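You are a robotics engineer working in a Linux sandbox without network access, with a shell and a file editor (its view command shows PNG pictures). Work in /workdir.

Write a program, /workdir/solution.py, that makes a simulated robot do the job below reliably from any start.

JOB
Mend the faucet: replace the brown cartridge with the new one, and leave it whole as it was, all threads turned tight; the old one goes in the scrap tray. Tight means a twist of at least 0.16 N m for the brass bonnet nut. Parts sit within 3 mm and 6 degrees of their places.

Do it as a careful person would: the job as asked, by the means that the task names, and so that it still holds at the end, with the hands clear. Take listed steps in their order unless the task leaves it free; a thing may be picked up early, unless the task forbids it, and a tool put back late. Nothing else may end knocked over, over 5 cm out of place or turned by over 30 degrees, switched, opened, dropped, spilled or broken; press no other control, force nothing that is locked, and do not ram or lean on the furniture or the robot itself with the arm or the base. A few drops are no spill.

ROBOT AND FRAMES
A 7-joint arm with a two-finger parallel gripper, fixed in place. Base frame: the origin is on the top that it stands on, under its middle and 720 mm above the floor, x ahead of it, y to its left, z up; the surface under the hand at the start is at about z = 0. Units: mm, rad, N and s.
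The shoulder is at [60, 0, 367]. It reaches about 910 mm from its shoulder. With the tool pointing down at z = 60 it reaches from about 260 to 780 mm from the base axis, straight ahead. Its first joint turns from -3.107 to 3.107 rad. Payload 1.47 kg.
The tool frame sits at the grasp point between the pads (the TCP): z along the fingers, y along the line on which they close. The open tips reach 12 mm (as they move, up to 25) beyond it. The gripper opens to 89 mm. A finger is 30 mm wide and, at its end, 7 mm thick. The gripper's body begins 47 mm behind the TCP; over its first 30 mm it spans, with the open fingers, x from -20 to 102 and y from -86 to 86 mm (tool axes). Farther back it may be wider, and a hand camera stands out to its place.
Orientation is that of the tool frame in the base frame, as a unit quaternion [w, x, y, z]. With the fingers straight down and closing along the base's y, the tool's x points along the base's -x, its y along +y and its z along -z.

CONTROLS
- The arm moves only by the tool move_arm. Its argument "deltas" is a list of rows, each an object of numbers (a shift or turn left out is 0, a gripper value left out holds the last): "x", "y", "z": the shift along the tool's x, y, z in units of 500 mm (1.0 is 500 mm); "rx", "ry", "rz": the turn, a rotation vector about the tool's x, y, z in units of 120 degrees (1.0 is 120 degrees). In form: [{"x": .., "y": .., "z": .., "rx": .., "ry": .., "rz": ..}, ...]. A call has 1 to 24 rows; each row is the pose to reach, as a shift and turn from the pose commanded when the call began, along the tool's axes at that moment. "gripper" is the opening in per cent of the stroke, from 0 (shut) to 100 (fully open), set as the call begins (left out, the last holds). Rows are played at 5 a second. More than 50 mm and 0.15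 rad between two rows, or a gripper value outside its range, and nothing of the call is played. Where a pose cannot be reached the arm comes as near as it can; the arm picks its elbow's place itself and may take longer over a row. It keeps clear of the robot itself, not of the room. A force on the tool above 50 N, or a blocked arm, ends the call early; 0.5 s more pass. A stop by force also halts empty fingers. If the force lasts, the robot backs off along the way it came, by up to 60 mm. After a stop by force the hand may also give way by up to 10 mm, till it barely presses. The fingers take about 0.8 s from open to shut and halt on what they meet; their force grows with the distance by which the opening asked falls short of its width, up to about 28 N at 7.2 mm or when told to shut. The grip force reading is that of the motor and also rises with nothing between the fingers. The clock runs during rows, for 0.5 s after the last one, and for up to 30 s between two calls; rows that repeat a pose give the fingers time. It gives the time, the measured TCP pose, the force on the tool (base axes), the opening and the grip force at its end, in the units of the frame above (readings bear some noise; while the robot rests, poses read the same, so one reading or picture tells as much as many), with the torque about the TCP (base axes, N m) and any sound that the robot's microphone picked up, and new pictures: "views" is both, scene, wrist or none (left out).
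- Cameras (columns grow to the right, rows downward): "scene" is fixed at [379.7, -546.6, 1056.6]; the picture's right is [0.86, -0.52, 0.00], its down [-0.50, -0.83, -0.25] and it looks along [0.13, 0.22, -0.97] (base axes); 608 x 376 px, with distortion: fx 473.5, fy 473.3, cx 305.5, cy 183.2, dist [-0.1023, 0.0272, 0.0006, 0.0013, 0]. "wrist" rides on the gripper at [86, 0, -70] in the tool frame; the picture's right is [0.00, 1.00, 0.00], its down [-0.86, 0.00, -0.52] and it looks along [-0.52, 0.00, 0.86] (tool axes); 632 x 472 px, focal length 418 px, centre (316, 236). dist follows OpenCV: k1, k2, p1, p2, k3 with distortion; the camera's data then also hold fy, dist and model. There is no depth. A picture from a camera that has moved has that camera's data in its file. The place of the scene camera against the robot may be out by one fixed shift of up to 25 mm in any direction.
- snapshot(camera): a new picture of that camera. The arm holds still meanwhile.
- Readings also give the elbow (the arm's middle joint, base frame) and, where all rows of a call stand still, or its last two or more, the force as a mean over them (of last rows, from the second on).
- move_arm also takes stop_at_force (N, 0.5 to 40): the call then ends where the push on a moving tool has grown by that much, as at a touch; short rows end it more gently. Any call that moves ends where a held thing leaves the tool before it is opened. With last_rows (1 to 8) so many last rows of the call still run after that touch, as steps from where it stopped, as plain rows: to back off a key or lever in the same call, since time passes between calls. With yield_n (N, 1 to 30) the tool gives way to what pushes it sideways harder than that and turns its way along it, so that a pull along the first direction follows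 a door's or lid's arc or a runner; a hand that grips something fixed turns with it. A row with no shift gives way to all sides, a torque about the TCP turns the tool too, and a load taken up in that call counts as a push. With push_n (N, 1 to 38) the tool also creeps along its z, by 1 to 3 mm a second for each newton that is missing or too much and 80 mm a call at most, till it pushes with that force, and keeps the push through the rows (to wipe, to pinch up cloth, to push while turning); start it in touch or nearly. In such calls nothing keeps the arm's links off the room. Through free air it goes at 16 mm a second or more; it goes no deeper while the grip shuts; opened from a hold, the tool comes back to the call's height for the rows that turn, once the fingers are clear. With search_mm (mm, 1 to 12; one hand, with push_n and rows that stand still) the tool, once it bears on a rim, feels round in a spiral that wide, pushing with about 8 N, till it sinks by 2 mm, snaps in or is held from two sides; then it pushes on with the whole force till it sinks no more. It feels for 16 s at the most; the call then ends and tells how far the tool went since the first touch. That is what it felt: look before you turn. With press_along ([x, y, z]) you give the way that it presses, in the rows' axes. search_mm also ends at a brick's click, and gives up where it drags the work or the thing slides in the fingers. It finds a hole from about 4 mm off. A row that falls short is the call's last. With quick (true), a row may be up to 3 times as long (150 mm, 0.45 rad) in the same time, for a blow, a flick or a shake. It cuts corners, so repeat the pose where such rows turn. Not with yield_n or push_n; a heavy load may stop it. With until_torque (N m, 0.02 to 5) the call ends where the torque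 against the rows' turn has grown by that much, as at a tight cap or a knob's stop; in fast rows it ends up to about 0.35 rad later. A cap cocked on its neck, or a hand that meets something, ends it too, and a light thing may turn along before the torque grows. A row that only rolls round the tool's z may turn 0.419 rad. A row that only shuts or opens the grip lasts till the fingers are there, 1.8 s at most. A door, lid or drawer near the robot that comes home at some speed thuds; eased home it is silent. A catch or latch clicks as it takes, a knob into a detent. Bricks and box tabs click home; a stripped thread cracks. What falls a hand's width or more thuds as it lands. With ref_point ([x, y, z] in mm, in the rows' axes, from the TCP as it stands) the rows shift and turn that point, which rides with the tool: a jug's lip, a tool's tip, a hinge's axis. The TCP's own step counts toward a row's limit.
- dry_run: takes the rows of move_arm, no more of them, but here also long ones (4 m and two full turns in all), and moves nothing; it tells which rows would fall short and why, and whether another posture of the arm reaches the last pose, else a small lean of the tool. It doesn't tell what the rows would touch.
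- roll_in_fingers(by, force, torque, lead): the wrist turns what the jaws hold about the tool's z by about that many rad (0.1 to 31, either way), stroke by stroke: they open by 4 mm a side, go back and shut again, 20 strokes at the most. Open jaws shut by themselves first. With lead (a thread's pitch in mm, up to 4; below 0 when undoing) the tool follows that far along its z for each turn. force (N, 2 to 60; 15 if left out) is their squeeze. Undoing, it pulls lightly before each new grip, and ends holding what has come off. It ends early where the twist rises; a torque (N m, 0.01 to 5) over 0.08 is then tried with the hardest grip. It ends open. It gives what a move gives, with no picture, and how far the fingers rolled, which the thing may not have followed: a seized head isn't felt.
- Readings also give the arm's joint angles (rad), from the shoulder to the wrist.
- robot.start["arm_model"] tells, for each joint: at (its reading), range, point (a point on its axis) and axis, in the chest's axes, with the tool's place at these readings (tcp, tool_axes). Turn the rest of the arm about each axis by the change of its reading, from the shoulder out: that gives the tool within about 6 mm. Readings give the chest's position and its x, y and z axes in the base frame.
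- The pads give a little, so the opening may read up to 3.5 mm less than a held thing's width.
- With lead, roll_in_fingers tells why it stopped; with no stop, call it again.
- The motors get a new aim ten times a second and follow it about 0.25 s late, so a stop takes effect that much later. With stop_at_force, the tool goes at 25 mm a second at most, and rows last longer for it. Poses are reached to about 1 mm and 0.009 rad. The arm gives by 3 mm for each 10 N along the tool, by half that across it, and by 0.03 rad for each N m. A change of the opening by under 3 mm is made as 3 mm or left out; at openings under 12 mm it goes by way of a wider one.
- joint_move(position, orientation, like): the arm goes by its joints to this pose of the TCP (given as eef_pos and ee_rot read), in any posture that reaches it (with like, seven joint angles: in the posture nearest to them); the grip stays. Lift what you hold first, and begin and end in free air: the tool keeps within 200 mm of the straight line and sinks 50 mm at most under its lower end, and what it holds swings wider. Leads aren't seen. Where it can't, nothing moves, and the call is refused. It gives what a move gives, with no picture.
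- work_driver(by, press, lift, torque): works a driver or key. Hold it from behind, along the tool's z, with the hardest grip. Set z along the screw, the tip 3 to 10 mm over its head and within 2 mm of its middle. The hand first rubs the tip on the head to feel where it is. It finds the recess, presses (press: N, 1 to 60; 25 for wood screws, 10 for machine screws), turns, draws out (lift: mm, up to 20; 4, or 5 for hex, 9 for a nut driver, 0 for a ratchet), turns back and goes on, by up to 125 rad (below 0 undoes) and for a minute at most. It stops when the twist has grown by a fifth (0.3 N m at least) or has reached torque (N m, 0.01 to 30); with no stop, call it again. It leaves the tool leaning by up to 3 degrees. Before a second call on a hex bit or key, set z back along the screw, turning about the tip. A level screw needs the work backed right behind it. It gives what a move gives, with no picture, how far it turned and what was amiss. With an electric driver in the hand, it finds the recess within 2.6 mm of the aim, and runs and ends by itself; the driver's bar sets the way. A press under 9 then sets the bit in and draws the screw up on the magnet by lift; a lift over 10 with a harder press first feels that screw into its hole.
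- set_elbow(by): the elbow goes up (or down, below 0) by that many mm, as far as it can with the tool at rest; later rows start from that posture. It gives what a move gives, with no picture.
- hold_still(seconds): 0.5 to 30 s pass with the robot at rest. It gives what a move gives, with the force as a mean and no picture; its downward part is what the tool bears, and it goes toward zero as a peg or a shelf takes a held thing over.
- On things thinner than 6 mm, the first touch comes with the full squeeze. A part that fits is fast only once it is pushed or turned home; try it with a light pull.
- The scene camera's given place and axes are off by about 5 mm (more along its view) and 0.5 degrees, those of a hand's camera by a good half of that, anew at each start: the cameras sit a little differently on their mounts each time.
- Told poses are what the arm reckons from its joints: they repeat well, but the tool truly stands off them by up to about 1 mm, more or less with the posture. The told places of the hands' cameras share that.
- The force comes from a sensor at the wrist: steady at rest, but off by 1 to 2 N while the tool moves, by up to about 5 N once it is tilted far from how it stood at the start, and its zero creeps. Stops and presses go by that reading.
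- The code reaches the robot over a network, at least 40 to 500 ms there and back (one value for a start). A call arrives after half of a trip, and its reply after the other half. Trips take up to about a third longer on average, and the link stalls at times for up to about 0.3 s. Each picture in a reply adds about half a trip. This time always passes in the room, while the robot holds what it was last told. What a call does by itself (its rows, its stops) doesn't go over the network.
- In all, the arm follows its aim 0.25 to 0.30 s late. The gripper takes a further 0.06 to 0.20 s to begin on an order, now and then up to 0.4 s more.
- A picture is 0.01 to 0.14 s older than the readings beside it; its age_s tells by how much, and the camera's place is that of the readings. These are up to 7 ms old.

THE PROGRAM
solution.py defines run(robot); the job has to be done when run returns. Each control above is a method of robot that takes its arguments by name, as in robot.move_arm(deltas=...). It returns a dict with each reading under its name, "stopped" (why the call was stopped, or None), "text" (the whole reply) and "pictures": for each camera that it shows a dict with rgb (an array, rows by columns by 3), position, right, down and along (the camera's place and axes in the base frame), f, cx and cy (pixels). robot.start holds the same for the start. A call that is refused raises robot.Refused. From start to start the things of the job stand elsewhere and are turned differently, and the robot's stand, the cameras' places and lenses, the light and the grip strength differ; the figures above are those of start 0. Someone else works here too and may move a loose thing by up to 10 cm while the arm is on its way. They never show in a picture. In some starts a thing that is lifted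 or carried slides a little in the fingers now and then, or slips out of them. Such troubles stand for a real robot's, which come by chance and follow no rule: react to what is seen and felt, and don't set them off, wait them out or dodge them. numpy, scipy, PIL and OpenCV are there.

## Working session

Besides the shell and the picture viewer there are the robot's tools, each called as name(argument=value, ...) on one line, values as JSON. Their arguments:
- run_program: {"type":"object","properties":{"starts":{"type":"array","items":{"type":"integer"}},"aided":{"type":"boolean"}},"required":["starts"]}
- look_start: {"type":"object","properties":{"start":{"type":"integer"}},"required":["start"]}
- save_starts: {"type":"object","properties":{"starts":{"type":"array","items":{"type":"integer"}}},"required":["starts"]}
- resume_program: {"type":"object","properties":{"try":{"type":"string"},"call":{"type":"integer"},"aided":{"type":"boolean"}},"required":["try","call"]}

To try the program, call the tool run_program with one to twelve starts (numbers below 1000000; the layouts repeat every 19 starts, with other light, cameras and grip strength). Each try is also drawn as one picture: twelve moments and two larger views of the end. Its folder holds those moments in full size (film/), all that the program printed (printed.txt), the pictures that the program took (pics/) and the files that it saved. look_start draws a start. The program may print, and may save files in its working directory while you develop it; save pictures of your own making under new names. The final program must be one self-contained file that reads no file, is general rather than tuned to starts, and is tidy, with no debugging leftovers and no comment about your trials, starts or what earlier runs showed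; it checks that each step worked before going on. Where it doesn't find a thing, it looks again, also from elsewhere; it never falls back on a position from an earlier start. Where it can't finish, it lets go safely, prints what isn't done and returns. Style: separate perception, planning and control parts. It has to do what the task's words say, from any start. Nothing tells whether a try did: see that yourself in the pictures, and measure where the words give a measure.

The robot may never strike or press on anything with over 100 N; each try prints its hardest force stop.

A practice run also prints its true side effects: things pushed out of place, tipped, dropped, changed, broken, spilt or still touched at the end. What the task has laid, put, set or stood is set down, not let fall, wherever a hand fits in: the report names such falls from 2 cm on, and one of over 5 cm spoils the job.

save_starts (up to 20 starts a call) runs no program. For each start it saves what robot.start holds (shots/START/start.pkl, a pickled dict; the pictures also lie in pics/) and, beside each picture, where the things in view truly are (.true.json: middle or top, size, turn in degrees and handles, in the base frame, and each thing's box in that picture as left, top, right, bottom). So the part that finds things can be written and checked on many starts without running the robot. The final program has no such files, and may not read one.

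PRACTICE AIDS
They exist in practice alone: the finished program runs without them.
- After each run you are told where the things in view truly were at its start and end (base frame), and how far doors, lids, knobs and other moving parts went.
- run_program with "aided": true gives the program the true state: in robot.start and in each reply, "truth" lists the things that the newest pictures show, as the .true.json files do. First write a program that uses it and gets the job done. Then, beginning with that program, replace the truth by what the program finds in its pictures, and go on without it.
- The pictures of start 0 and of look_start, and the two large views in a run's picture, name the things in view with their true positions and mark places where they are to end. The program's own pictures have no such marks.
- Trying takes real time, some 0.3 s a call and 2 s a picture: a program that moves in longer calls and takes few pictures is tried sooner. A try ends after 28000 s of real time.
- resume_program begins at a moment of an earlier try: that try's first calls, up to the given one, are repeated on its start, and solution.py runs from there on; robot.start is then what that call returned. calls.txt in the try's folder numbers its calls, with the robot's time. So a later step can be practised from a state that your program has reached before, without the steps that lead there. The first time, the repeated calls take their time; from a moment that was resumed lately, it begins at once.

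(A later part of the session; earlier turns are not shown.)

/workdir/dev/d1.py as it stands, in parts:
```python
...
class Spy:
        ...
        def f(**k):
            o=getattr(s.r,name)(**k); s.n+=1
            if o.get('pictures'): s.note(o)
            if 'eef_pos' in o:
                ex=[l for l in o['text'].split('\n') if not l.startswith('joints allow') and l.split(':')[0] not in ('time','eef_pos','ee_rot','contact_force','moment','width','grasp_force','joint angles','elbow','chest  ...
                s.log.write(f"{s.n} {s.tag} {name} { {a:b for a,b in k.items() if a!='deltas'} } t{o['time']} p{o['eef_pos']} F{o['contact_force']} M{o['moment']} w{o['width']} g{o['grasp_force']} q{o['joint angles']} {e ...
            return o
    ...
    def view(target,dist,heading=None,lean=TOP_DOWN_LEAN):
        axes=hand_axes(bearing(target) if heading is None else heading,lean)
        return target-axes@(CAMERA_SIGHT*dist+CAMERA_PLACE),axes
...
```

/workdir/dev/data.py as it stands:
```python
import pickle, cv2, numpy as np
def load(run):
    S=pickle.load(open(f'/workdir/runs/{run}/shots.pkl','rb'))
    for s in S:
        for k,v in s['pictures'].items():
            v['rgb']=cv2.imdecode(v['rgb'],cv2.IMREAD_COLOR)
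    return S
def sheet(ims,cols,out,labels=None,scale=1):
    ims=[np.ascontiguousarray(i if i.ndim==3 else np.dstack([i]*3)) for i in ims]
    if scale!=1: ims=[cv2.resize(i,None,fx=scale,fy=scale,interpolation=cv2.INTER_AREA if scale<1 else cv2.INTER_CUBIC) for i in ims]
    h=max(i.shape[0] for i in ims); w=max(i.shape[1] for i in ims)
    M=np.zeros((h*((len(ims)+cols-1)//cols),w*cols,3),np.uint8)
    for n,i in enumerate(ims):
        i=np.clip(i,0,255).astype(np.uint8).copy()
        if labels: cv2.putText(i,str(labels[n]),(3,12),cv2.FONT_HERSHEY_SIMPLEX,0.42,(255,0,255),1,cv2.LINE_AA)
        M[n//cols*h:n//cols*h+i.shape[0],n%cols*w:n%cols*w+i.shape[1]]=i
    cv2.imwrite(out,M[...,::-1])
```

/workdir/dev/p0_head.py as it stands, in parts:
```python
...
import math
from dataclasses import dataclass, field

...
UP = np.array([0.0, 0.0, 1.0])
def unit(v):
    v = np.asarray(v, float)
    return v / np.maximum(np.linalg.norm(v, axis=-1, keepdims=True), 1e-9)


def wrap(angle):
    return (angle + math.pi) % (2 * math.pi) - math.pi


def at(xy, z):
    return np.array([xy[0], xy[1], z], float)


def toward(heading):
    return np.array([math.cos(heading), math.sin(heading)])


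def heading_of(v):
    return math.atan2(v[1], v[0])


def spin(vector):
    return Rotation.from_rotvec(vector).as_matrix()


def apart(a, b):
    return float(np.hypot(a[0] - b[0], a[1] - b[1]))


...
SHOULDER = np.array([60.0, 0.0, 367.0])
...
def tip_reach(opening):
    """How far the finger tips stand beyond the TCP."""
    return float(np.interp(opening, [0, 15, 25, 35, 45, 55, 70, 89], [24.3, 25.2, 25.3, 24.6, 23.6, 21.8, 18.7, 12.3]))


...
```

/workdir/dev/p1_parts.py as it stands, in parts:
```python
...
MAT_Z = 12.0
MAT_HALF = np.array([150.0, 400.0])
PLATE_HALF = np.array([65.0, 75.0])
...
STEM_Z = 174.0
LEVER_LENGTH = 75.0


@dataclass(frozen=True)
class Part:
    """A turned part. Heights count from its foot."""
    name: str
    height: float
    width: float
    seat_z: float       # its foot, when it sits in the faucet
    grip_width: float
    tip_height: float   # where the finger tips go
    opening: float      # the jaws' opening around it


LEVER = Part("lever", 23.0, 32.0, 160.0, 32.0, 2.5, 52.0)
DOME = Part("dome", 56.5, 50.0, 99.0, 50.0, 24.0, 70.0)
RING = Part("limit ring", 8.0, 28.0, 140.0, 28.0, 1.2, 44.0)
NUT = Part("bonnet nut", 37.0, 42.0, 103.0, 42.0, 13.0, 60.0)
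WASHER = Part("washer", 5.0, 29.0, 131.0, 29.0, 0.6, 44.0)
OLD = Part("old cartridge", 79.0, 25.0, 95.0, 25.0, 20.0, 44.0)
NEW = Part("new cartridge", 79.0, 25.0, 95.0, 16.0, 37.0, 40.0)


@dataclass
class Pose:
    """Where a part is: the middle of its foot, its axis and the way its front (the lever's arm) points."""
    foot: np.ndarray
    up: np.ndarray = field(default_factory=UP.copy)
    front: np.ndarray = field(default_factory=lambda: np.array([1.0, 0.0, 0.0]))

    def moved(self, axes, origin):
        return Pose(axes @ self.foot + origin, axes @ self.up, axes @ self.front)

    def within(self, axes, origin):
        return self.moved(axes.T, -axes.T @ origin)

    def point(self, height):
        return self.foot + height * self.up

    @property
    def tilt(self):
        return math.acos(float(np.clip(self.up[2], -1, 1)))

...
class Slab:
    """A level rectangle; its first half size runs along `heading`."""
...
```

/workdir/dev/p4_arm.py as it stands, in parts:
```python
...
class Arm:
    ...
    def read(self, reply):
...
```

View /tmp/a.png

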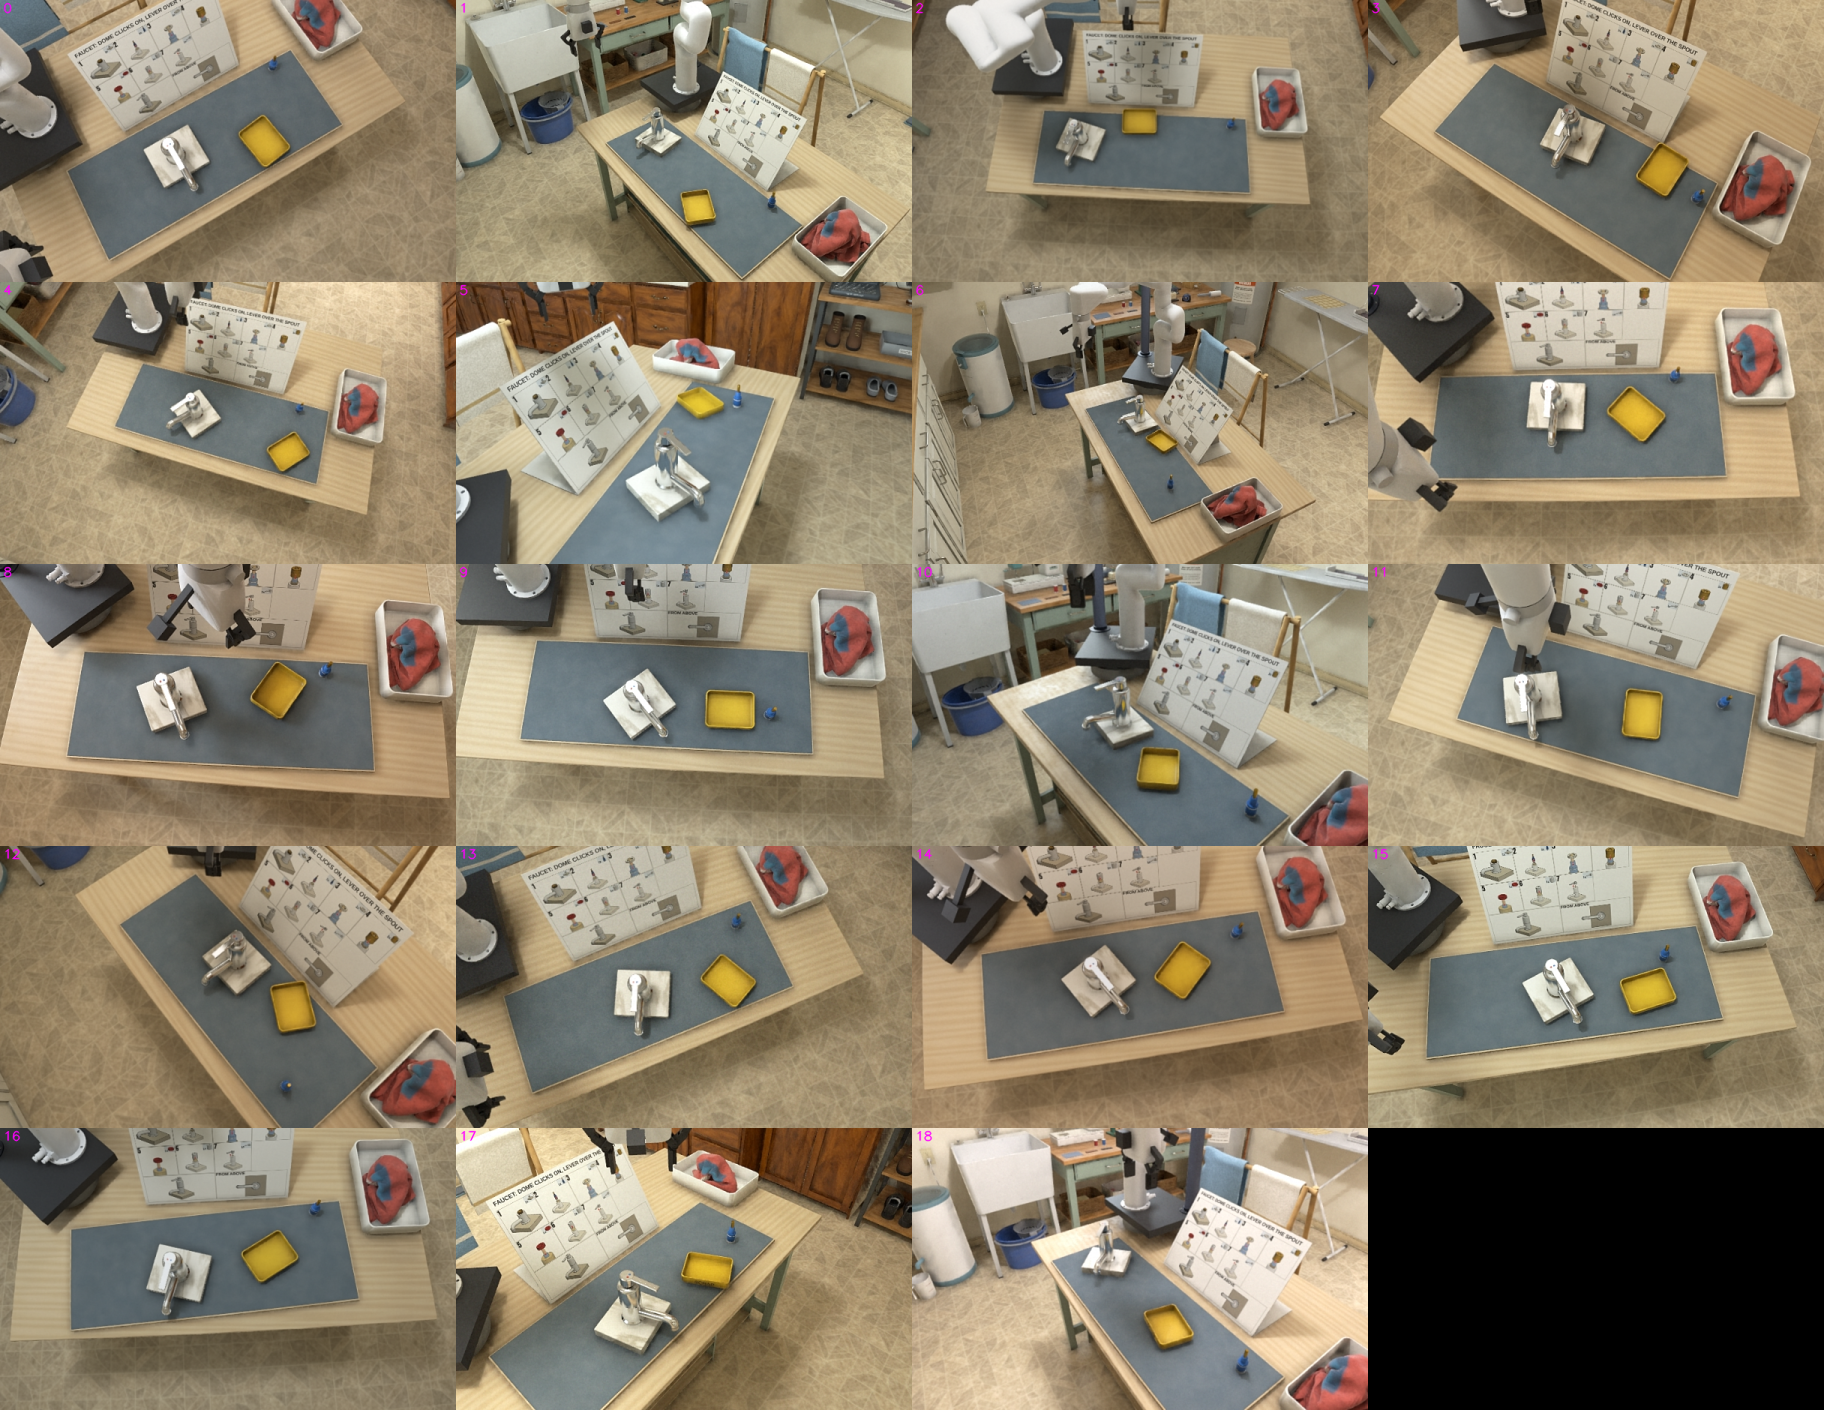

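```bash
cd /workdir/dev; cat > p2a_view.py <<'EOF'


# ======================================================================================
# Perception: pictures
# ======================================================================================

def sample(image, pixels):
    """Interpolated values of an image at pixel places of any shape."""
    flat = np.asarray(pixels, np.float32).reshape(-1, 2)
    padded = np.zeros((-(-len(flat) // 1024) * 1024, 2), np.float32)
    padded[:len(flat)] = flat
    values = cv2.remap(image, padded.reshape(-1, 1024, 2), None, cv2.INTER_LINEAR, borderMode=cv2.BORDER_REPLICATE)
    return values.reshape(len(padded), -1)[:len(flat)].reshape(pixels.shape[:-1] + image.shape[2:])


class View:
    """A picture, its camera and, for the wrist camera, the hand that may block the sight."""

    def __init__(self, picture, hand=None, mounting=np.zeros(6)):
        self.rgb = np.asarray(picture["rgb"], np.float32)
        self.told_place = np.array(picture["position"], float)
        self.told_axes = np.column_stack([picture["right"], picture["down"], picture["along"]])
        self.focal = np.array([picture["f"], picture.get("fy", picture["f"])], float)
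        self.centre = np.array([picture["cx"], picture["cy"]], float)
        self.distortion = picture.get("dist")
        self.size = np.array(self.rgb.shape[1::-1])
        self.hand = hand
        self.mount(mounting)

    def mount(self, mounting):
        """Correct the told camera pose by a shift and a turn in the camera's own axes."""
        self.place = self.told_place + self.told_axes @ mounting[:3]
        self.axes = self.told_axes @ spin(mounting[3:])

    def project(self, points):
        local = (points - self.place) @ self.axes
        flat = local[..., :2] / np.maximum(local[..., 2:], 1.0)
        if self.distortion is not None:
            k1, k2, p1, p2, k3 = self.distortion
            x, y = np.clip(flat[..., 0], -1.5, 1.5), np.clip(flat[..., 1], -1.5, 1.5)
            r2 = x * x + y * y
            gain = 1 + r2 * (k1 + r2 * (k2 + r2 * k3))
            flat = np.stack([x * gain + 2 * p1 * x * y + p2 * (r2 + 2 * x * x),
                             y * gain + 2 * p2 * x * y + p1 * (r2 + 2 * y * y)], axis=-1)
        return flat * self.focal + self.centre

    def on_level(self, pixel, z):
        """The point at a height that a pixel of the wrist camera shows."""
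        ray = self.axes @ np.append((np.asarray(pixel) - self.centre) / self.focal, 1.0)
        return self.place + ray * (z - self.place[2]) / min(ray[2], -0.05)

    def scale(self, point):
        """Pixels per mm at a point."""
        return self.focal[0] / max((point - self.place) @ self.axes[:, 2], 1.0)

    def shows(self, points):
        pixels = self.project(points)
        seen = np.all((pixels > 3) & (pixels < self.size - 4), axis=-1) & ((points - self.place) @ self.axes[:, 2] > 20)
        if self.hand is None:
            return seen
        place, axes, opening = self.hand
        eye, rays = (self.place - place) @ axes, (points - self.place) @ axes
        rays = np.where(np.abs(rays) < 1e-6, 1e-6, rays)
        for side in (-1, 1):
            for out, ahead, wide in ((10.0, tip_reach(opening) + 1.5, 17.0), (45.0, tip_reach(opening) - 14.0, 20.0)):
                a = ([-wide, side * (opening / 2 + 0.3), -70.0] - eye) / rays
                b = ([wide, side * (opening / 2 + out), ahead] - eye) / rays
                enter, leave = np.minimum(a, b).max(axis=-1), np.maximum(a, b).min(axis=-1)
                seen &= ~((enter < leave) & (enter < 1.0))
        return seen

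    @cached_property
    def tones(self):
        """Logarithms of the colours, in which shade is a mere offset."""
        return np.log(cv2.GaussianBlur(self.rgb, (0, 0), 0.7) + 14.0)

    @cached_property
    def hues(self):
        """Red and blue against green."""
        return np.ascontiguousarray(self.tones[..., [0, 2]] - self.tones[..., [1]])

    @cached_property
    def slopes(self):
        """Gradients of brightness and hue along columns and rows, in units of a clear edge."""
        layers = np.dstack([self.tones.mean(axis=2), 1.3 * cv2.GaussianBlur(self.hues, (0, 0), 0.6)])
        gx, gy = (cv2.Sobel(layers, cv2.CV_32F, dx, 1 - dx) / 8 for dx in (1, 0))
        clear = 0.012 + 2.0 * float(np.median(np.sqrt((gx * gx + gy * gy).sum(axis=2))))
        return gx / clear, gy / clear

    @cached_property
    def grain(self):
        """The direction of the edges as a double-angle vector, whose length nears 1 on a clear edge."""
        gx, gy = self.slopes
        xx, yy, xy = (gx * gx).sum(axis=2), (gy * gy).sum(axis=2), (gx * gy).sum(axis=2)
        return np.dstack([xx - yy, 2 * xy]) / (xx + yy + 1.0)[..., None]

    def normals(self, points, tangents):
        along = unit(self.project(points + 0.2 * tangents) - self.project(points))
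        return np.stack([-along[..., 1], along[..., 0]], axis=-1)

    def agreement(self, pixels, normals):
        """Near 1 where the picture has an edge with that normal, near 0 on plain ground or in clutter."""
        x, y = normals[..., 0], normals[..., 1]
        return (sample(self.grain, pixels) * np.stack([x * x - y * y, 2 * x * y], axis=-1)).sum(axis=-1)

    def nearest_edges(self, pixels, normals, reach):
        """For each pixel the way along its normal to the likeliest edge, and a weight for that."""
        steps = np.arange(-reach - 1.0, reach + 1.01, 0.5)
        line = pixels[:, None] + steps[:, None] * normals[:, None]
        gx, gy = (sample(slope, line) for slope in self.slopes)
        strength = np.linalg.norm(gx * normals[:, None, :1] + gy * normals[:, None, 1:], axis=-1)
        before, here, after = strength[:, :-4], strength[:, 2:-2], strength[:, 4:]
        peak = (here >= strength[:, 1:-3]) & (here >= strength[:, 3:-1])
        merit = peak * here / (here + 2.0) * np.exp(-0.5 * (steps[2:-2] / reach) ** 2)
        row, best = np.arange(len(pixels)), merit.argmax(axis=1)
        a, b, c = before[row, best], here[row, best], after[row, best]
        offsets = steps[2:-2][best] + np.clip(0.5 * (c - a) / np.maximum(2 * b - a - c, 1e-3), -0.5, 0.5)
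        weights = np.maximum(self.agreement(pixels + offsets[:, None] * normals, normals), 0) * (merit[row, best] > 0)
        return offsets, weights
EOF
cat > p2b_bench.py <<'EOF'


# ======================================================================================
# Perception: the mat, the faucet's plate and the tray
# ======================================================================================

def level_map(views, z, middle, extent, step):
    """The colours on a level square around a point, as a list of (tones, seen) for each view."""
    ticks = np.arange(-extent, extent + 1e-6, step)
    x, y = np.meshgrid(middle[0] + ticks, middle[1] + ticks)
    points = np.dstack([x, y, np.full_like(x, z)])
    return [(sample(view.tones, view.project(points)), view.shows(points)) for view in views]


def best_rectangle(views, evidence, z, half, middle, extent, step, band):
    """The rectangle with the most evidence inside and the least in a band around it: (slab, score)."""
    layers = level_map(views, z, middle, extent, step)
    votes = sum(np.clip(evidence(tones), -1, 1) * seen for tones, seen in layers)
    votes = (votes / np.maximum(sum(seen.astype(int) for _, seen in layers), 1)).astype(np.float32)
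    centre = (len(votes) - 1) / 2
    inner, outer = (tuple(2 * int(round(h / step)) + 1 for h in half + more) for more in (0.0, band))
    best = (None, -math.inf)
    for degrees in np.arange(0.0, 180.0, 2.0):
        turned = cv2.warpAffine(votes, cv2.getRotationMatrix2D((centre, centre), degrees, 1.0), votes.shape)
        within, around = (cv2.boxFilter(turned, -1, size, normalize=False, borderType=cv2.BORDER_CONSTANT)
                          for size in (inner, outer))
        score = (within / np.prod(inner) - (around - within) / (np.prod(outer) - np.prod(inner))) / 2
        _, top, _, cell = cv2.minMaxLoc(score)
        if top > best[1]:
            slab = Slab(np.array(middle[:2], float), math.radians(degrees), half, z)
            slab.middle = slab.place((np.array(cell) - centre) * step)
            best = (slab, top)
    return best


def coolness(tones):
    return tones[..., 2] - tones[..., 0]


def find_mat(views):
    """The blue-grey mat on the warm table top, with its heading pointing away from the robot's side."""
    warm = np.percentile([coolness(view.tones) for view in views], 30)
    mat, score = best_rectangle(views, lambda tones: (coolness(tones) - warm - 0.27) / 0.1,
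                                MAT_Z, MAT_HALF, SHOULDER, 1100.0, 8.0, 32.0)
    if mat.local(SHOULDER)[0] > 0:
        mat.heading = wrap(mat.heading + math.pi)
    return mat if score > 0.45 else None
EOF
sed -i 's/^from dataclasses import dataclass, field/from dataclasses import dataclass, field\nfrom functools import cached_property/' p0_head.py
cat > lib.py <<'EOF'
import glob,os
from data import *
src=''.join(open('/workdir/dev/'+f).read() for f in sorted(os.listdir('/workdir/dev')) if f[0]=='p' and f[1] in '0123' and f.endswith('.py'))
open('/tmp/libsrc.py','w').write(src)
exec(compile(src,'/tmp/libsrc.py','exec'))
np.set_printoptions(precision=2,suppress=True,linewidth=200)
def hand_of(s):
    w,x,y,z=s['ee_rot']; return np.array(s['eef_pos'],float),Rotation.from_quat([x,y,z,w]).as_matrix(),s['width']
def wview(s,m=np.zeros(6)): return View(s['pictures']['wrist'],hand_of(s),m)
def truth(s,name):
    for t in s['truth'] or []:
        if t['name']==name: return t
EOF
cat > t1.py <<'EOF'
from lib import *
import json,time
for i in range(19):
    s=pickle.load(open(f'/workdir/shots/{i}/start.pkl','rb'))
    T=json.load(open(f'/workdir/shots/{i}/pics/000_scene.true.json'))
    T=T if isinstance(T,list) else T.get('things',T)
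    b=[t for t in T if t['name']=='faucet parts board'][0]
    v=View(s['pictures']['scene']); t0=time.time()
    warm=np.percentile(coolness(v.tones),30)
    mat,score=best_rectangle([v], lambda tones: (coolness(tones) - warm - 0.27) / 0.1, MAT_Z, MAT_HALF, SHOULDER, 1100.0, 8.0, 32.0)
    c=b.get('centre',b.get('top'))
    print(i,round(warm,2),round(score,2),mat.middle-c[:2],round((math.degrees(mat.heading)-b['yaw']+180)%180-90,1),round(time.time()-t0,2),np.median(coolness(sample(v.tones,v.project(np.array([at(mat.place([a,bb]),12) for a in(-100,0,100) for bb in range(-350,351,50)]))))).round(2))
EOF
python3 t1.py
```

```text
Traceback (most recent call last):
  File "/workdir/dev/t1.py", line 7, in <module>
    b=[t for t in T if t['name']=='faucet parts board'][0]
      ~~~~~~~~~~~~~~~~~~~~~~~~~~~~~~~~~~~~~~~~~~~~~~~~~^^^
IndexError: list index out of range
```

```bash
cd /workdir/dev; cat ../shots/0/pics/000_scene.true.json | tr -d ' \n' | cut -c1-1200; echo; grep -l "parts board" ../shots/*/pics/*.true.json | wc -l
```

```text
{"time_s":0.0,"things":[{"name":"faucetbody","centre":[355.0,-315.0,62.0],"size":[150.0,185.0,99.0],"yaw":0.0,"tilt":0,"foot_top_z":[12.0,111.0],"box":[192,167,279,255]},{"name":"newcartridge","centre":[752.0,-188.0,52.0],"size":[25.0,25.0,79.0],"yaw":130.0,"tilt":0,"foot_top_z":[12.0,91.0],"box":[358,74,370,96]},{"name":"chromefaucetlever","centre":[355.0,-318.0,169.0],"size":[32.0,91.0,23.0],"yaw":0.0,"tilt":5,"foot_top_z":[154.0,185.0],"box":[216,183,247,228]},{"name":"chromedomecover","centre":[355.0,-288.0,127.0],"size":[50.0,50.0,56.0],"yaw":0.0,"tilt":0,"foot_top_z":[99.0,156.0],"box":[214,183,243,213]},{"name":"scraptray","top":[598.0,-380.0,16.0],"size":[120.0,90.0],"yaw":-83.0}]}

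16
```

```bash
cd /workdir/dev; cat >> lib.py <<'EOF'
def draw(v,pts,col=(255,0,255),im=None,r=1,s=1):
    if im is None: im=cv2.resize(v.rgb,None,fx=s,fy=s,interpolation=cv2.INTER_CUBIC).clip(0,255).astype(np.uint8)
    for p in v.project(np.asarray(pts)):
        q=((p+0.5)*s-0.5)
        if np.all(np.abs(q)<1e4): cv2.circle(im,(int(round(q[0]*16)),int(round(q[1]*16))),int(r*16),col,-1,cv2.LINE_AA,4)
    return im
def slabpts(sl,z=None):
    h=sl.half; c=np.array([[1,1],[1,-1],[-1,-1],[-1,1],[1,1]])*h
    return np.array([at(sl.place(p),sl.top if z is None else z) for a,b in zip(c,c[1:]) for p in np.linspace(a,b,20)])
EOF
cat > t1.py <<'EOF'
from lib import *
import json,time
ims=[]
for i in range(19):
    s=pickle.load(open(f'/workdir/shots/{i}/start.pkl','rb'))
    v=View(s['pictures']['scene']); t0=time.time()
    warm=np.percentile(coolness(v.tones),30)
    mat,score=best_rectangle([v], lambda tones: (coolness(tones) - warm - 0.27) / 0.1, MAT_Z, MAT_HALF, SHOULDER, 1100.0, 8.0, 32.0)
    print(i,round(float(warm),2),round(score,2),mat.middle,mat.local(SHOULDER),round(math.degrees(mat.heading)),round(time.time()-t0,2),np.median(coolness(sample(v.tones,v.project(np.array([at(mat.place([a,bb]),12) for a in(-100,0,100) for bb in range(-350,351,50)]))))).round(2))
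    ims.append(draw(v,slabpts(mat),r=2))
sheet(ims,5,'/tmp/a.png',list(range(19)),scale=0.5)
EOF
python3 t1.py
```

```text
0 -0.36 0.8 [ 448. -308.] [308. 388.] 90 0.12 0.1
1 -0.31 0.72 [ 450.24 -286.56] [300. 380.] 92 0.1 0.12
2 -0.33 0.79 [ 448. -308.] [308. 388.] 90 0.09 0.12
3 -0.42 0.75 [ 125.94 -536.33] [340. 420.] 46 0.1 0.01
4 -0.35 0.76 [ 456. -292.] [292. 396.] 90 0.1 0.07
5 -0.29 0.6 [ 117.26 -552.13] [372. 412.] 48 0.12 0.17
6 -0.33 0.72 [ 107.38 -526.99] [332. 412.] 44 0.11 0.07
7 -0.38 0.75 [  97.17 -508.55] [340. 380.] 46 0.1 0.07
8 -0.41 0.81 [ 108.87 -530.97] [348. 404.] 46 0.1 0.04
9 -0.3 0.79 [ 464. -308.] [308. 404.] 90 0.1 0.15
10 -0.23 0.64 [369.31 696.12] [260. 716.] 176 0.11 0.29
11 -0.32 0.75 [ 416. -300.] [300. 356.] 90 0.12 0.11
12 -0.41 0.73 [ 137.25 -536.13] [332. 428.] 46 0.12 0.01
13 -0.37 0.78 [ 448. -292.] [292. 388.] 90 0.15 0.08
14 -0.44 0.81 [ 119.99 -519.46] [332. 404.] 46 0.1 -0.01
15 -0.34 0.8 [ 141.51 -516.27] [300. 428.] 44 0.11 0.12
16 -0.31 0.8 [  93.48 -530.72] [372. 380.] 48 0.13 0.14
17 -0.42 0.67 [ 119.79 -508.15] [324. 396.] 46 0.13 0.04
18 -0.3 0.66 [320. 428.] [-260. -428.] 0 0.11 0.09
```

View /tmp/a.png

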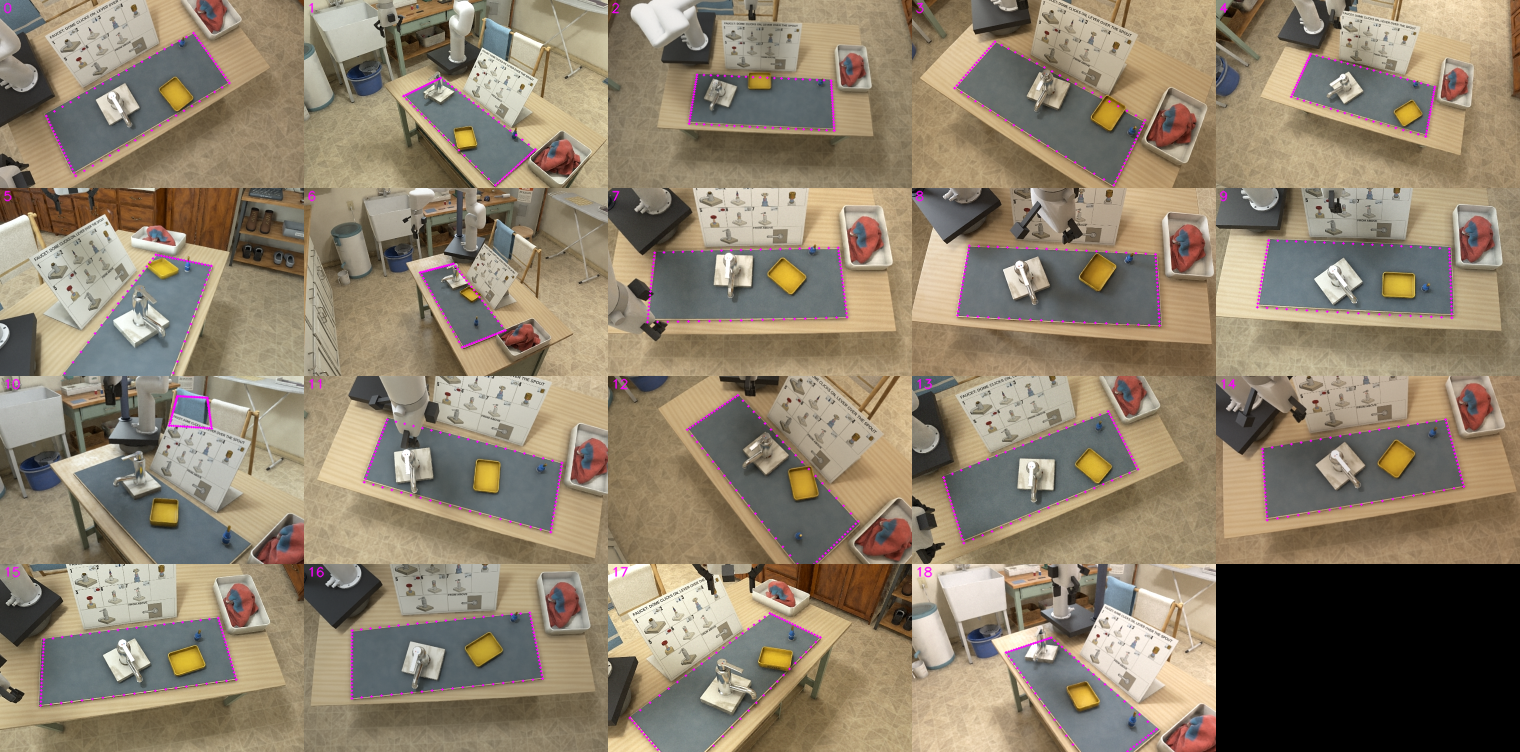

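```bash
cd /workdir/dev; python3 - <<'EOF'
import re
s=open('p2b_bench.py').read()
s=s.replace('''def best_rectangle(views, evidence, z, half, middle, extent, step, band):
    """The rectangle with the most evidence inside and the least in a band around it: (slab, score)."""
    layers = level_map(views, z, middle, extent, step)
''','''def best_rectangle(views, evidence, z, half, middle, reach, step, band):
    """The rectangle near `middle` with the most evidence inside and the least around it: (slab, score)."""
    layers = level_map(views, z, middle, step * math.ceil((reach + np.linalg.norm(half + band)) / step), step)
''')
s=s.replace('''    best = (None, -math.inf)
''','''    allowed = (np.hypot(*(np.indices(votes.shape) - centre)) * step <= reach).astype(np.uint8)
    best = (None, -math.inf)
''').replace('cv2.minMaxLoc(score)','cv2.minMaxLoc(score, allowed)')
s=s.replace('''for view in views], 30)''','''for view in views], 20)''').replace('warm - 0.27','warm - 0.26').replace('SHOULDER, 1100.0, 8.0','SHOULDER, 680.0, 8.0')
s+='''

def spots(layer, centre, reach, size):
    """Peaks of blobs about `size` pixels in radius, strongest first: (strength, pixel)."""
    peaks = cv2.GaussianBlur(layer, (0, 0), 0.6 * size) - cv2.GaussianBlur(layer, (0, 0), 1.5 * size)
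    rows, columns = np.nonzero((peaks >= cv2.dilate(peaks, np.ones((5, 5)))) & (peaks > 0.02))
    found = [(float(peaks[r, c]), np.array([c, r], float)) for r, c in zip(rows, columns)
             if apart((c, r), centre) < reach]
    return sorted(found, key=lambda spot: -spot[0])[:25]


def blob_middle(channel, pixel, size):
    """The centre of a dark dot."""
    for _ in range(3):
        half = int(1.6 * size + 1.5)
        patch = cv2.getRectSubPix(channel, (2 * half + 1, 2 * half + 1), tuple(map(float, pixel)))
        dy, dx = np.indices(patch.shape) - half
        spread = np.hypot(dx, dy)
        dark, light = np.median(patch[spread < 0.5 * size + 0.5]), np.median(patch[np.abs(spread - half + 0.5) < 0.7])
        share = np.clip(2.0 * (light - patch) / max(light - dark, 1.0) - 0.5, 0, 1) * (spread < half - 0.5)
        pixel = pixel + np.array([(share * dx).sum(), (share * dy).sum()]) / max(share.sum(), 1e-6)
    return pixel


def find_dots(view, near, reach):
    """The pixels of the red and the blue dot on the lever, looked for within `reach` mm of a point."""
    scale, centre = view.scale(near), view.project(near)
    size, red, blue = DOT_RADIUS * scale, view.hues[..., 0], view.hues[..., 1] - view.hues[..., 0]
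    pairs = [(min(a, b) + 0.2 * (a + b), p, q)
             for a, p in spots(red, centre, reach * scale, size) for b, q in spots(blue, centre, reach * scale, size)
             if abs(apart(view.on_level(p, near[2]), view.on_level(q, near[2])) - DOT_SPACING) < 0.8 + 1.2 / scale]
    if not pairs:
        return None
    strength, p, q = max(pairs, key=lambda pair: pair[0])
    if strength < 0.1:
        return None
    green, red = (np.ascontiguousarray(view.rgb[..., i]) for i in (1, 0))
    return np.array([blob_middle(green, p, size), blob_middle(red, q, size)])


def calibrate(sightings, guess):
    """The wrist camera's true mounting and the two dots, from (view, pixels) of the resting lever."""
    spread = np.array([3.0, 3.0, 3.0, 0.005, 0.005, 0.005])

    def misfit(x):
        errors = [x[:6] / spread]
        for view, pixels in sightings:
            view.mount(x[:6])
            errors.append((view.project(x[6:].reshape(2, 3)) - pixels).ravel() / 0.4)
        return np.concatenate(errors)

    start = np.concatenate([np.zeros(6), np.ravel(guess)])
    fit = least_squares(misfit, start, x_scale=np.append(spread, np.ones(6)), loss="soft_l1", f_scale=2.0)
    return fit.x[:6], fit.x[6:].reshape(2, 3), 0.4 * misfit(fit.x)[6:]
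'''
open('p2b_bench.py','w').write(s)
s=open('p1_parts.py').read()
s=s.replace('LEVER_LENGTH = 75.0\n','LEVER_LENGTH = 75.0\nDOT_RADIUS = 2.3\nDOT_SPACING = 8.0\n')
open('p1_parts.py','w').write(s)
EOF
cat > t2.py <<'EOF'
from lib import *
for run in ('013_start1','013_start3','013_start5','013_start18','012_start3'):
    S=load(run); d=np.array(truth(S[0],'chrome dome cover')['centre'])
    sg=[];tags=[]
    for s in S:
        if s['tag'] in('calib','hover lever') or s is S[3]:
            if s['tag']=='hover lever' and 'hover lever' in tags: continue
            v=wview(s); p=find_dots(v,at(d,183),25)
            if p is None: print('miss',s['tag']); continue
            sg.append((v,p)); tags.append(s['tag'])
    g=[sg[0][0].on_level(p,183) for p in sg[0][1]]
    m,dots,res=calibrate(sg,g)
    h=math.radians(truth(S[0],'faucet body')['yaw']-90)
    print(run,m[:3],np.degrees(m[3:]),'dots',Slab(d[:2],h,MAT_HALF,0).local(dots).ravel(),dots[:,2]); print('   ',res)
EOF
python3 t2.py
```

```text
013_start1 [ 3.34 -0.39  0.1 ] [0.11 0.02 0.21] dots [ 6.13 -4.57  6.12  3.3 ] [183.03 183.12]
    [-0.2  -0.   -0.09 -0.01 -0.04 -0.41  0.01 -0.4   0.18 -0.29  0.21  0.22  0.35 -0.15  0.11  0.11 -0.04  1.23 -0.56  0.12]
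013_start3 [1.34 0.2  2.14] [-0.05 -0.01 -0.28] dots [ 5.47 -3.83  5.46  4.17] [182.85 182.9 ]
    [ 0.08 -0.07  0.2   0.03 -0.36  0.05 -0.17  0.12 -0.27 -0.02 -0.27  0.14  0.14 -0.2  -0.1  -0.02  0.89  0.15  0.09 -0.19]
013_start5 [-0.52 -0.67 -1.74] [0.17 0.27 0.06] dots [ 5.54 -2.83  5.42  5.25] [182.41 182.73]
    [ 0.2   0.1  -0.07 -0.07 -0.67  0.31 -0.18 -0.8   0.14 -0.23 -0.16  0.07 -0.03 -0.23  0.02  0.05  0.97  0.04  0.03  0.62]
013_start18 [ 1.23 -2.66 10.2 ] [ 0.1   0.26 -0.02] dots [ 5.79 -3.75  5.78  4.06] [183.63 183.71]
    [-0.05 -0.06  0.22 -0.05 -0.47 -0.09 -0.38  0.07 -0.07  0.   -0.02  0.1   0.09 -0.9  -0.02 -0.58  0.43  1.45  0.3   0.42]
012_start3 [1.3 0.3 3.5] [-0.03  0.04 -0.09] dots [ 5.47 -3.9   5.52  3.99] [182.88 182.79]
    [-0.   -0.15  0.1   0.1  -0.66 -0.01 -0.43 -0.3   0.49  0.18  0.77  1.02  0.   -0.4  -0.25 -0.38  0.08 -0.53  0.11 -0.4   0.22  1.43 -0.75  0.33  0.38  0.04 -0.13 -0.01]
```

```bash
cd /workdir/dev; python3 - <<'EOF'
s=open('p1_parts.py').read()
a=s.index('@dataclass(frozen=True)\nclass Part'); b=s.index('@dataclass\nclass Slab')
s=s[:a]+'''@dataclass(frozen=True)
class Shape:
    """An outline in the thing's own frame (x to its front, z up its axis)."""
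    tubes: tuple = ()   # inner radius, outer radius, lower and upper height
    rims: tuple = ()    # circles: radius, height, and the middle's x and y if it is off the axis
    lines: tuple = ()   # straight edges: two ends


def oblong(half, z, inset):
    x, y = half
    return tuple(line for s in (-1, 1) for line in (((s * x, inset - y, z), (s * x, y - inset, z)),
                                                    ((inset - x, s * y, z), (x - inset, s * y, z))))


@dataclass(frozen=True)
class Part:
    """A turned part. Heights count from its foot."""
    name: str
    height: float
    width: float
    seat_z: float       # its foot, when it sits in the faucet
    grip_width: float
    tip_height: float   # where the finger tips go
    opening: float      # the jaws' opening around it
    shape: Shape


CARTRIDGE = Shape(tubes=((0, 12.5, 0, 36), (0, 8, 36, 54), (0, 4.5, 54, 77)),
                  rims=((12.5, 0), (12.5, 36), (8, 36), (8, 54), (4.5, 54), (3.2, 79)))
LEVER = Part("lever", 23.0, 32.0, 160.0, 32.0, 2.5, 52.0,
             Shape(tubes=((0, 16, 0, 21),), rims=((14, 23), (16, 21), (16, 0), (DOT_RADIUS, 23, 5.5, 4), (DOT_RADIUS, 23, 5.5, -4)),
                   lines=(((20, 8, 21), (72, 8, 21)), ((20, -8, 21), (72, -8, 21)), ((75, -6, 21), (75, 6, 21)))))
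DOME = Part("dome", 56.5, 50.0, 99.0, 50.0, 24.0, 70.0,
            Shape(tubes=((22, 25, 0, 46), (6.5, 20, 54, 56.5)), rims=((25, 0), (25, 46), (6.5, 56.5))))
RING = Part("limit ring", 8.0, 28.0, 140.0, 28.0, 1.2, 44.0,
            Shape(tubes=((8.5, 14, 0, 8),), rims=((14, 0), (14, 8), (8.5, 0), (8.5, 8))))
NUT = Part("bonnet nut", 37.0, 42.0, 103.0, 42.0, 13.0, 60.0,
           Shape(tubes=((17, 21, 0, 33), (9, 21, 33, 37)), rims=((21, 0), (21, 37), (9, 37), (9, 33))))
WASHER = Part("washer", 5.0, 29.0, 131.0, 29.0, 0.6, 44.0,
              Shape(tubes=((8.75, 14.5, 0, 5),), rims=((14.5, 0), (14.5, 5), (8.75, 0), (8.75, 5))))
OLD = Part("old cartridge", 79.0, 25.0, 95.0, 25.0, 20.0, 44.0, CARTRIDGE)
NEW = Part("new cartridge", 79.0, 25.0, 95.0, 16.0, 37.0, 40.0, CARTRIDGE)
PLATE = Shape(lines=oblong(PLATE_HALF, 0.0, 8.0))


@dataclass
class Pose:
    """Where a thing is: the middle of its foot, and its own axes as columns."""
    foot: np.ndarray
    axes: np.ndarray

    def moved(self, axes, origin):
        return Pose(axes @ self.foot + origin, axes @ self.axes)

    def within(self, axes, origin):
        return self.moved(axes.T, -axes.T @ origin)

    def point(self, height):
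        return self.foot + height * self.up

    @property
    def front(self):
        return self.axes[:, 0]

    @property
    def up(self):
        return self.axes[:, 2]

    @property
    def tilt(self):
        return math.acos(float(np.clip(self.up[2], -1, 1)))


def standing(xy, z, heading=0.0):
    return Pose(at(xy, z), spin(heading * UP))


'''+s[b:]
open('p1_parts.py','w').write(s)
EOF
cat > p2c_fit.py <<'EOF'


# ======================================================================================
# Perception: fitting outlines to pictures
# ======================================================================================

def outline(shape, pose, view, spacing=3.0):
    """Points about `spacing` pixels apart on the visible edges of a thing, and the edges' directions."""
    eye = (view.place - pose.foot) @ pose.axes
    step = spacing / view.scale(pose.foot)
    points, tangents, lines = [], [], list(shape.lines)
    for size, z, *middle in shape.rims:
        angles = np.linspace(0, 2 * math.pi, max(8, int(2 * math.pi * size / step)), endpoint=False)
        c, s = np.cos(angles), np.sin(angles)
        points.append(np.column_stack([size * c, size * s, 0 * c]) + at(middle or (0, 0), z))
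        tangents.append(np.column_stack([-s, c, 0 * c]))
    for _, size, low, high in shape.tubes:
        if np.hypot(*eye[:2]) > 1.2 * size:
            for side in (-1, 1):
                xy = size * toward(heading_of(eye) + side * math.acos(size / np.hypot(*eye[:2])))
                lines.append((at(xy, low + 0.5), at(xy, high - 0.5)))
    for a, b in np.array(lines, float):
        length = np.linalg.norm(np.cross(b - a, unit(eye - a)))
        points.append(np.linspace(a, b, int(length / step) + 1))
        tangents.append(np.tile(unit(b - a), (len(points[-1]), 1)))
    points, tangents = np.vstack(points), np.vstack(tangents)
    free = ~behind_tubes(shape.tubes, points, eye)
    points, tangents = points[free] @ pose.axes.T + pose.foot, tangents[free] @ pose.axes.T
    seen = view.shows(points)
    return points[seen], tangents[seen]


def behind_tubes(tubes, points, eye, margin=0.25):
    """Whether the sight from the eye to each point runs through one of the tubes."""
    rays = eye - points
    rise = np.where(np.abs(rays[:, 2]) < 1e-6, 1e-6, rays[:, 2])
    nearest = -(points[:, :2] * rays[:, :2]).sum(axis=1) / np.maximum((rays[:, :2] ** 2).sum(axis=1), 1e-9)
    hidden = np.zeros(len(points), bool)
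    for inner, outer, low, high in tubes:
        a, b = np.sort(np.clip([(low + margin - points[:, 2]) / rise, (high - margin - points[:, 2]) / rise], 0, 1), axis=0)
        first, last, least = (np.linalg.norm(points[:, :2] + t[:, None] * rays[:, :2], axis=1)
                              for t in (a, b, np.clip(nearest, a, b)))
        hidden |= (b > a) & (least < outer - margin) & (np.maximum(first, last) > inner + margin)
    return hidden


def match(shape, pose, view):
    """The share of a thing's outline that the picture bears out."""
    points, tangents = outline(shape, pose, view)
    if len(points) < 12:
        return 0.0
    return float(view.agreement(view.project(points), view.normals(points, tangents)).mean())


def slide_onto(shape, pose, view, shifts):
    """The best of many shifts of a pose: (pose, match)."""
    points, tangents = outline(shape, pose, view, 4.0)
    if len(points) < 12:
        return pose, 0.0
    scores = view.agreement(view.project(points + shifts[:, None]), view.normals(points, tangents)).mean(axis=1)
    return Pose(pose.foot + shifts[scores.argmax()], pose.axes), float(scores.max())


def grid(first, second, reach, step):
    """Shifts along two directions."""
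    a, b = (np.arange(-math.ceil(r / step), math.ceil(r / step) + 1) * step for r in np.broadcast_to(reach, 2))
    return (a[:, None, None] * np.asarray(first, float) + b[:, None] * np.asarray(second, float)).reshape(-1, 3)


def refine(shape, pose, views, spread, frame=np.eye(3), pivot=0.0, reaches=(4.0, 3.0, 2.0, 1.5, 1.5)):
    """Move a pose till its outline lies on the pictures' edges.

    `spread` tells how far it may plausibly shift along and turn about the axes of `frame`;
    it turns about the point at the height `pivot` on its axis.
    """
    twists = np.kron(np.eye(2), frame) * np.asarray(spread, float)
    moved = np.zeros(6)
    for reach in reaches:
        centre, rows = pose.point(pivot), []
        for view in views:
            points, tangents = outline(shape, pose, view, 2.0)
            if len(points):
                pixels, normals = view.project(points), view.normals(points, tangents)
                effects = [((view.project(points + 0.01 * (twist[:3] + np.cross(twist[3:], points - centre))) - pixels)
                            * normals).sum(axis=1) / 0.01 for twist in twists.T]
                rows.append(np.column_stack([*effects, *view.nearest_edges(pixels, normals, reach)]))
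        if not rows:
            break
        rows = np.vstack(rows)
        effects, offsets, step = rows[:, :6], rows[:, 6], np.zeros(6)
        for tolerance in (1.0, 0.6, 0.4):
            weights = rows[:, 7] / (1 + ((offsets - effects @ step) / (tolerance * reach)) ** 2) ** 2
            step = np.linalg.solve(effects.T * weights @ effects + np.eye(6), effects.T @ (weights * offsets) - moved)
        moved += step
        twist = twists @ step
        turn = spin(twist[3:])
        pose = Pose(centre + twist[:3] + turn @ (pose.foot - centre), turn @ pose.axes)
    return pose
EOF
cat >> lib.py <<'EOF'
NAMES={LEVER:'chrome faucet lever',DOME:'chrome dome cover',RING:'red limit ring',NUT:'brass bonnet nut',WASHER:'white thrust washer',OLD:'brown cartridge',NEW:'new cartridge'}
def calib(S):
    d=np.array(truth(S[0],'chrome dome cover')['centre']); sg=[]
    for s in S[:8]:
        if s['tag'] in('calib',) or s is S[3]:
            v=wview(s); sg.append((v,find_dots(v,at(d,183),25)))
    return calibrate(sg,[sg[0][0].on_level(p,183) for p in sg[0][1]])[0]
EOF
cat > t3.py <<'EOF'
from lib import *
ims=[]
for run in ('013_start1','013_start18'):
    S=load(run); d=np.array(truth(S[0],'chrome dome cover')['centre']); m=calib(S); print(m)
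    h=math.radians(truth(S[0],'faucet body')['yaw']-90); P0=standing(d,32,h)
    for s in S[3:35]:
        if s['tag'].split()[0] not in('survey','calib','hover','lift','grip'): continue
        v=wview(s,m)
        p,_=slide_onto(PLATE,P0,v,grid([1,0,0],[0,1,0],5,0.7))
        p=refine(PLATE,p,[v],[5,5,10,0,0,.05])
        print(s['tag'].ljust(22),P0.axes.T@(p.foot-P0.foot),round(math.degrees(wrap(heading_of(p.front)-h)),2),round(match(PLATE,p,v),2),s['pictures']['wrist']['age_s'])
        if len(ims)<4 or s['tag']=='hover dome': ims.append(draw(v,outline(PLATE,p,v,8)[0],r=1))
sheet(ims,3,'/tmp/a.png')
EOF
python3 t3.py
```

```text
[ 3.54 -0.7   0.24  0.   -0.    0.  ]
survey                 [ 0.54 -0.69  3.48] -0.15 0.92 0.104
calib                  [ 0.66 -1.03  3.81] -0.1 0.68 0.081
calib                  [ 0.1  -0.78  3.39] -0.17 0.65 0.081
calib                  [ 0.79 -0.58  3.48] -0.13 0.68 0.091
hover lever            [-0.64 -0.64  2.96] -0.18 0.66 0.1
grip lever             [-0.33 -0.82  3.17] -0.18 0.65 0.087
lift lever             [-0.32 -0.68  3.33] -0.13 0.64 0.098
hover dome             [-0.29 -0.59  3.13] -0.05 0.67 0.101
grip dome              [ 2.7  -1.29  2.06] -0.09 0.54 0.083
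lift dome              [-0.21 -0.72  3.24] -0.18 0.76 0.096
hover limit ring       [-0.36 -1.03  3.01] -0.17 0.68 0.092
grip limit ring        [ 0.02 -0.95  3.24] -0.11 0.78 0.102
lift limit ring        [-0.18 -0.73  3.19] -0.14 0.69 0.114
hover bonnet nut       [ 0.07 -0.93  3.18] -0.12 0.68 0.09
grip bonnet nut        [-0.51 -2.31 -0.25] -0.11 0.38 0.105
lift bonnet nut        [ 1.5  -0.79  3.  ] -0.18 0.88 0.098
hover washer           [-0.26 -0.7   3.11] -0.03 0.77 0.108
grip washer            [ 2.12 -2.26 -0.59] -0.06 0.46 0.108
lift washer            [ 0.02 -0.79  3.17] -0.17 0.81 0.109
hover old cartridge    [-0.34 -0.78  3.02] -0.11 0.8 0.088
grip old cartridge     [-0.36 -2.15  0.21] -0.08 0.49 0.097
lift old cartridge     [ 0.14 -0.76  3.52] -0.15 0.78 0.095
[ 0.97 -3.06 10.42 -0.    0.01  0.  ]
survey                 [ 0.5  -0.82  4.39] -0.27 0.92 0.113
calib                  [0.11 0.56 3.1 ] -0.14 0.71 0.106
calib                  [ 1.25 -0.93  3.75] -0.1 0.79 0.086
calib                  [ 1.42 -1.63  3.63] -0.17 0.66 0.089
hover lever            [-0.59 -0.72  3.18] -0.29 0.69 0.116
grip lever             [-0.63 -0.68  3.1 ] -0.23 0.64 0.117
lift lever             [-0.75 -0.8   3.22] -0.21 0.62 0.103
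hover dome             [-0.72 -0.9   2.99] -0.15 0.64 0.116
grip dome              [1.63 0.22 1.12] -0.16 0.41 0.091
lift dome              [-0.55 -0.9   2.75] -0.16 0.75 0.091
hover limit ring       [-0.7  -0.56  3.19] -0.32 0.64 0.109
grip limit ring        [-0.67 -0.51  3.04] -0.21 0.74 0.113
lift limit ring        [-0.91 -0.68  3.07] -0.26 0.67 0.088
hover bonnet nut       [-0.63 -0.79  3.07] -0.17 0.65 0.093
grip bonnet nut        [1.59 0.81 0.19] -0.18 0.36 0.101
lift bonnet nut        [1.14 0.59 3.65] -0.23 0.85 0.089
hover washer           [-0.76 -0.68  3.26] -0.21 0.74 0.117
grip washer            [-0.51 -0.13  3.18] -0.23 0.73 0.087
lift washer            [-0.36 -0.64  2.85] -0.13 0.79 0.095
hover old cartridge    [-0.47 -0.63  3.24] -0.19 0.78 0.114
grip old cartridge     [-0.66 -0.12  3.11] -0.18 0.68 0.093
lift old cartridge     [-0.71 -0.22  2.93] -0.21 0.77 0.106
```

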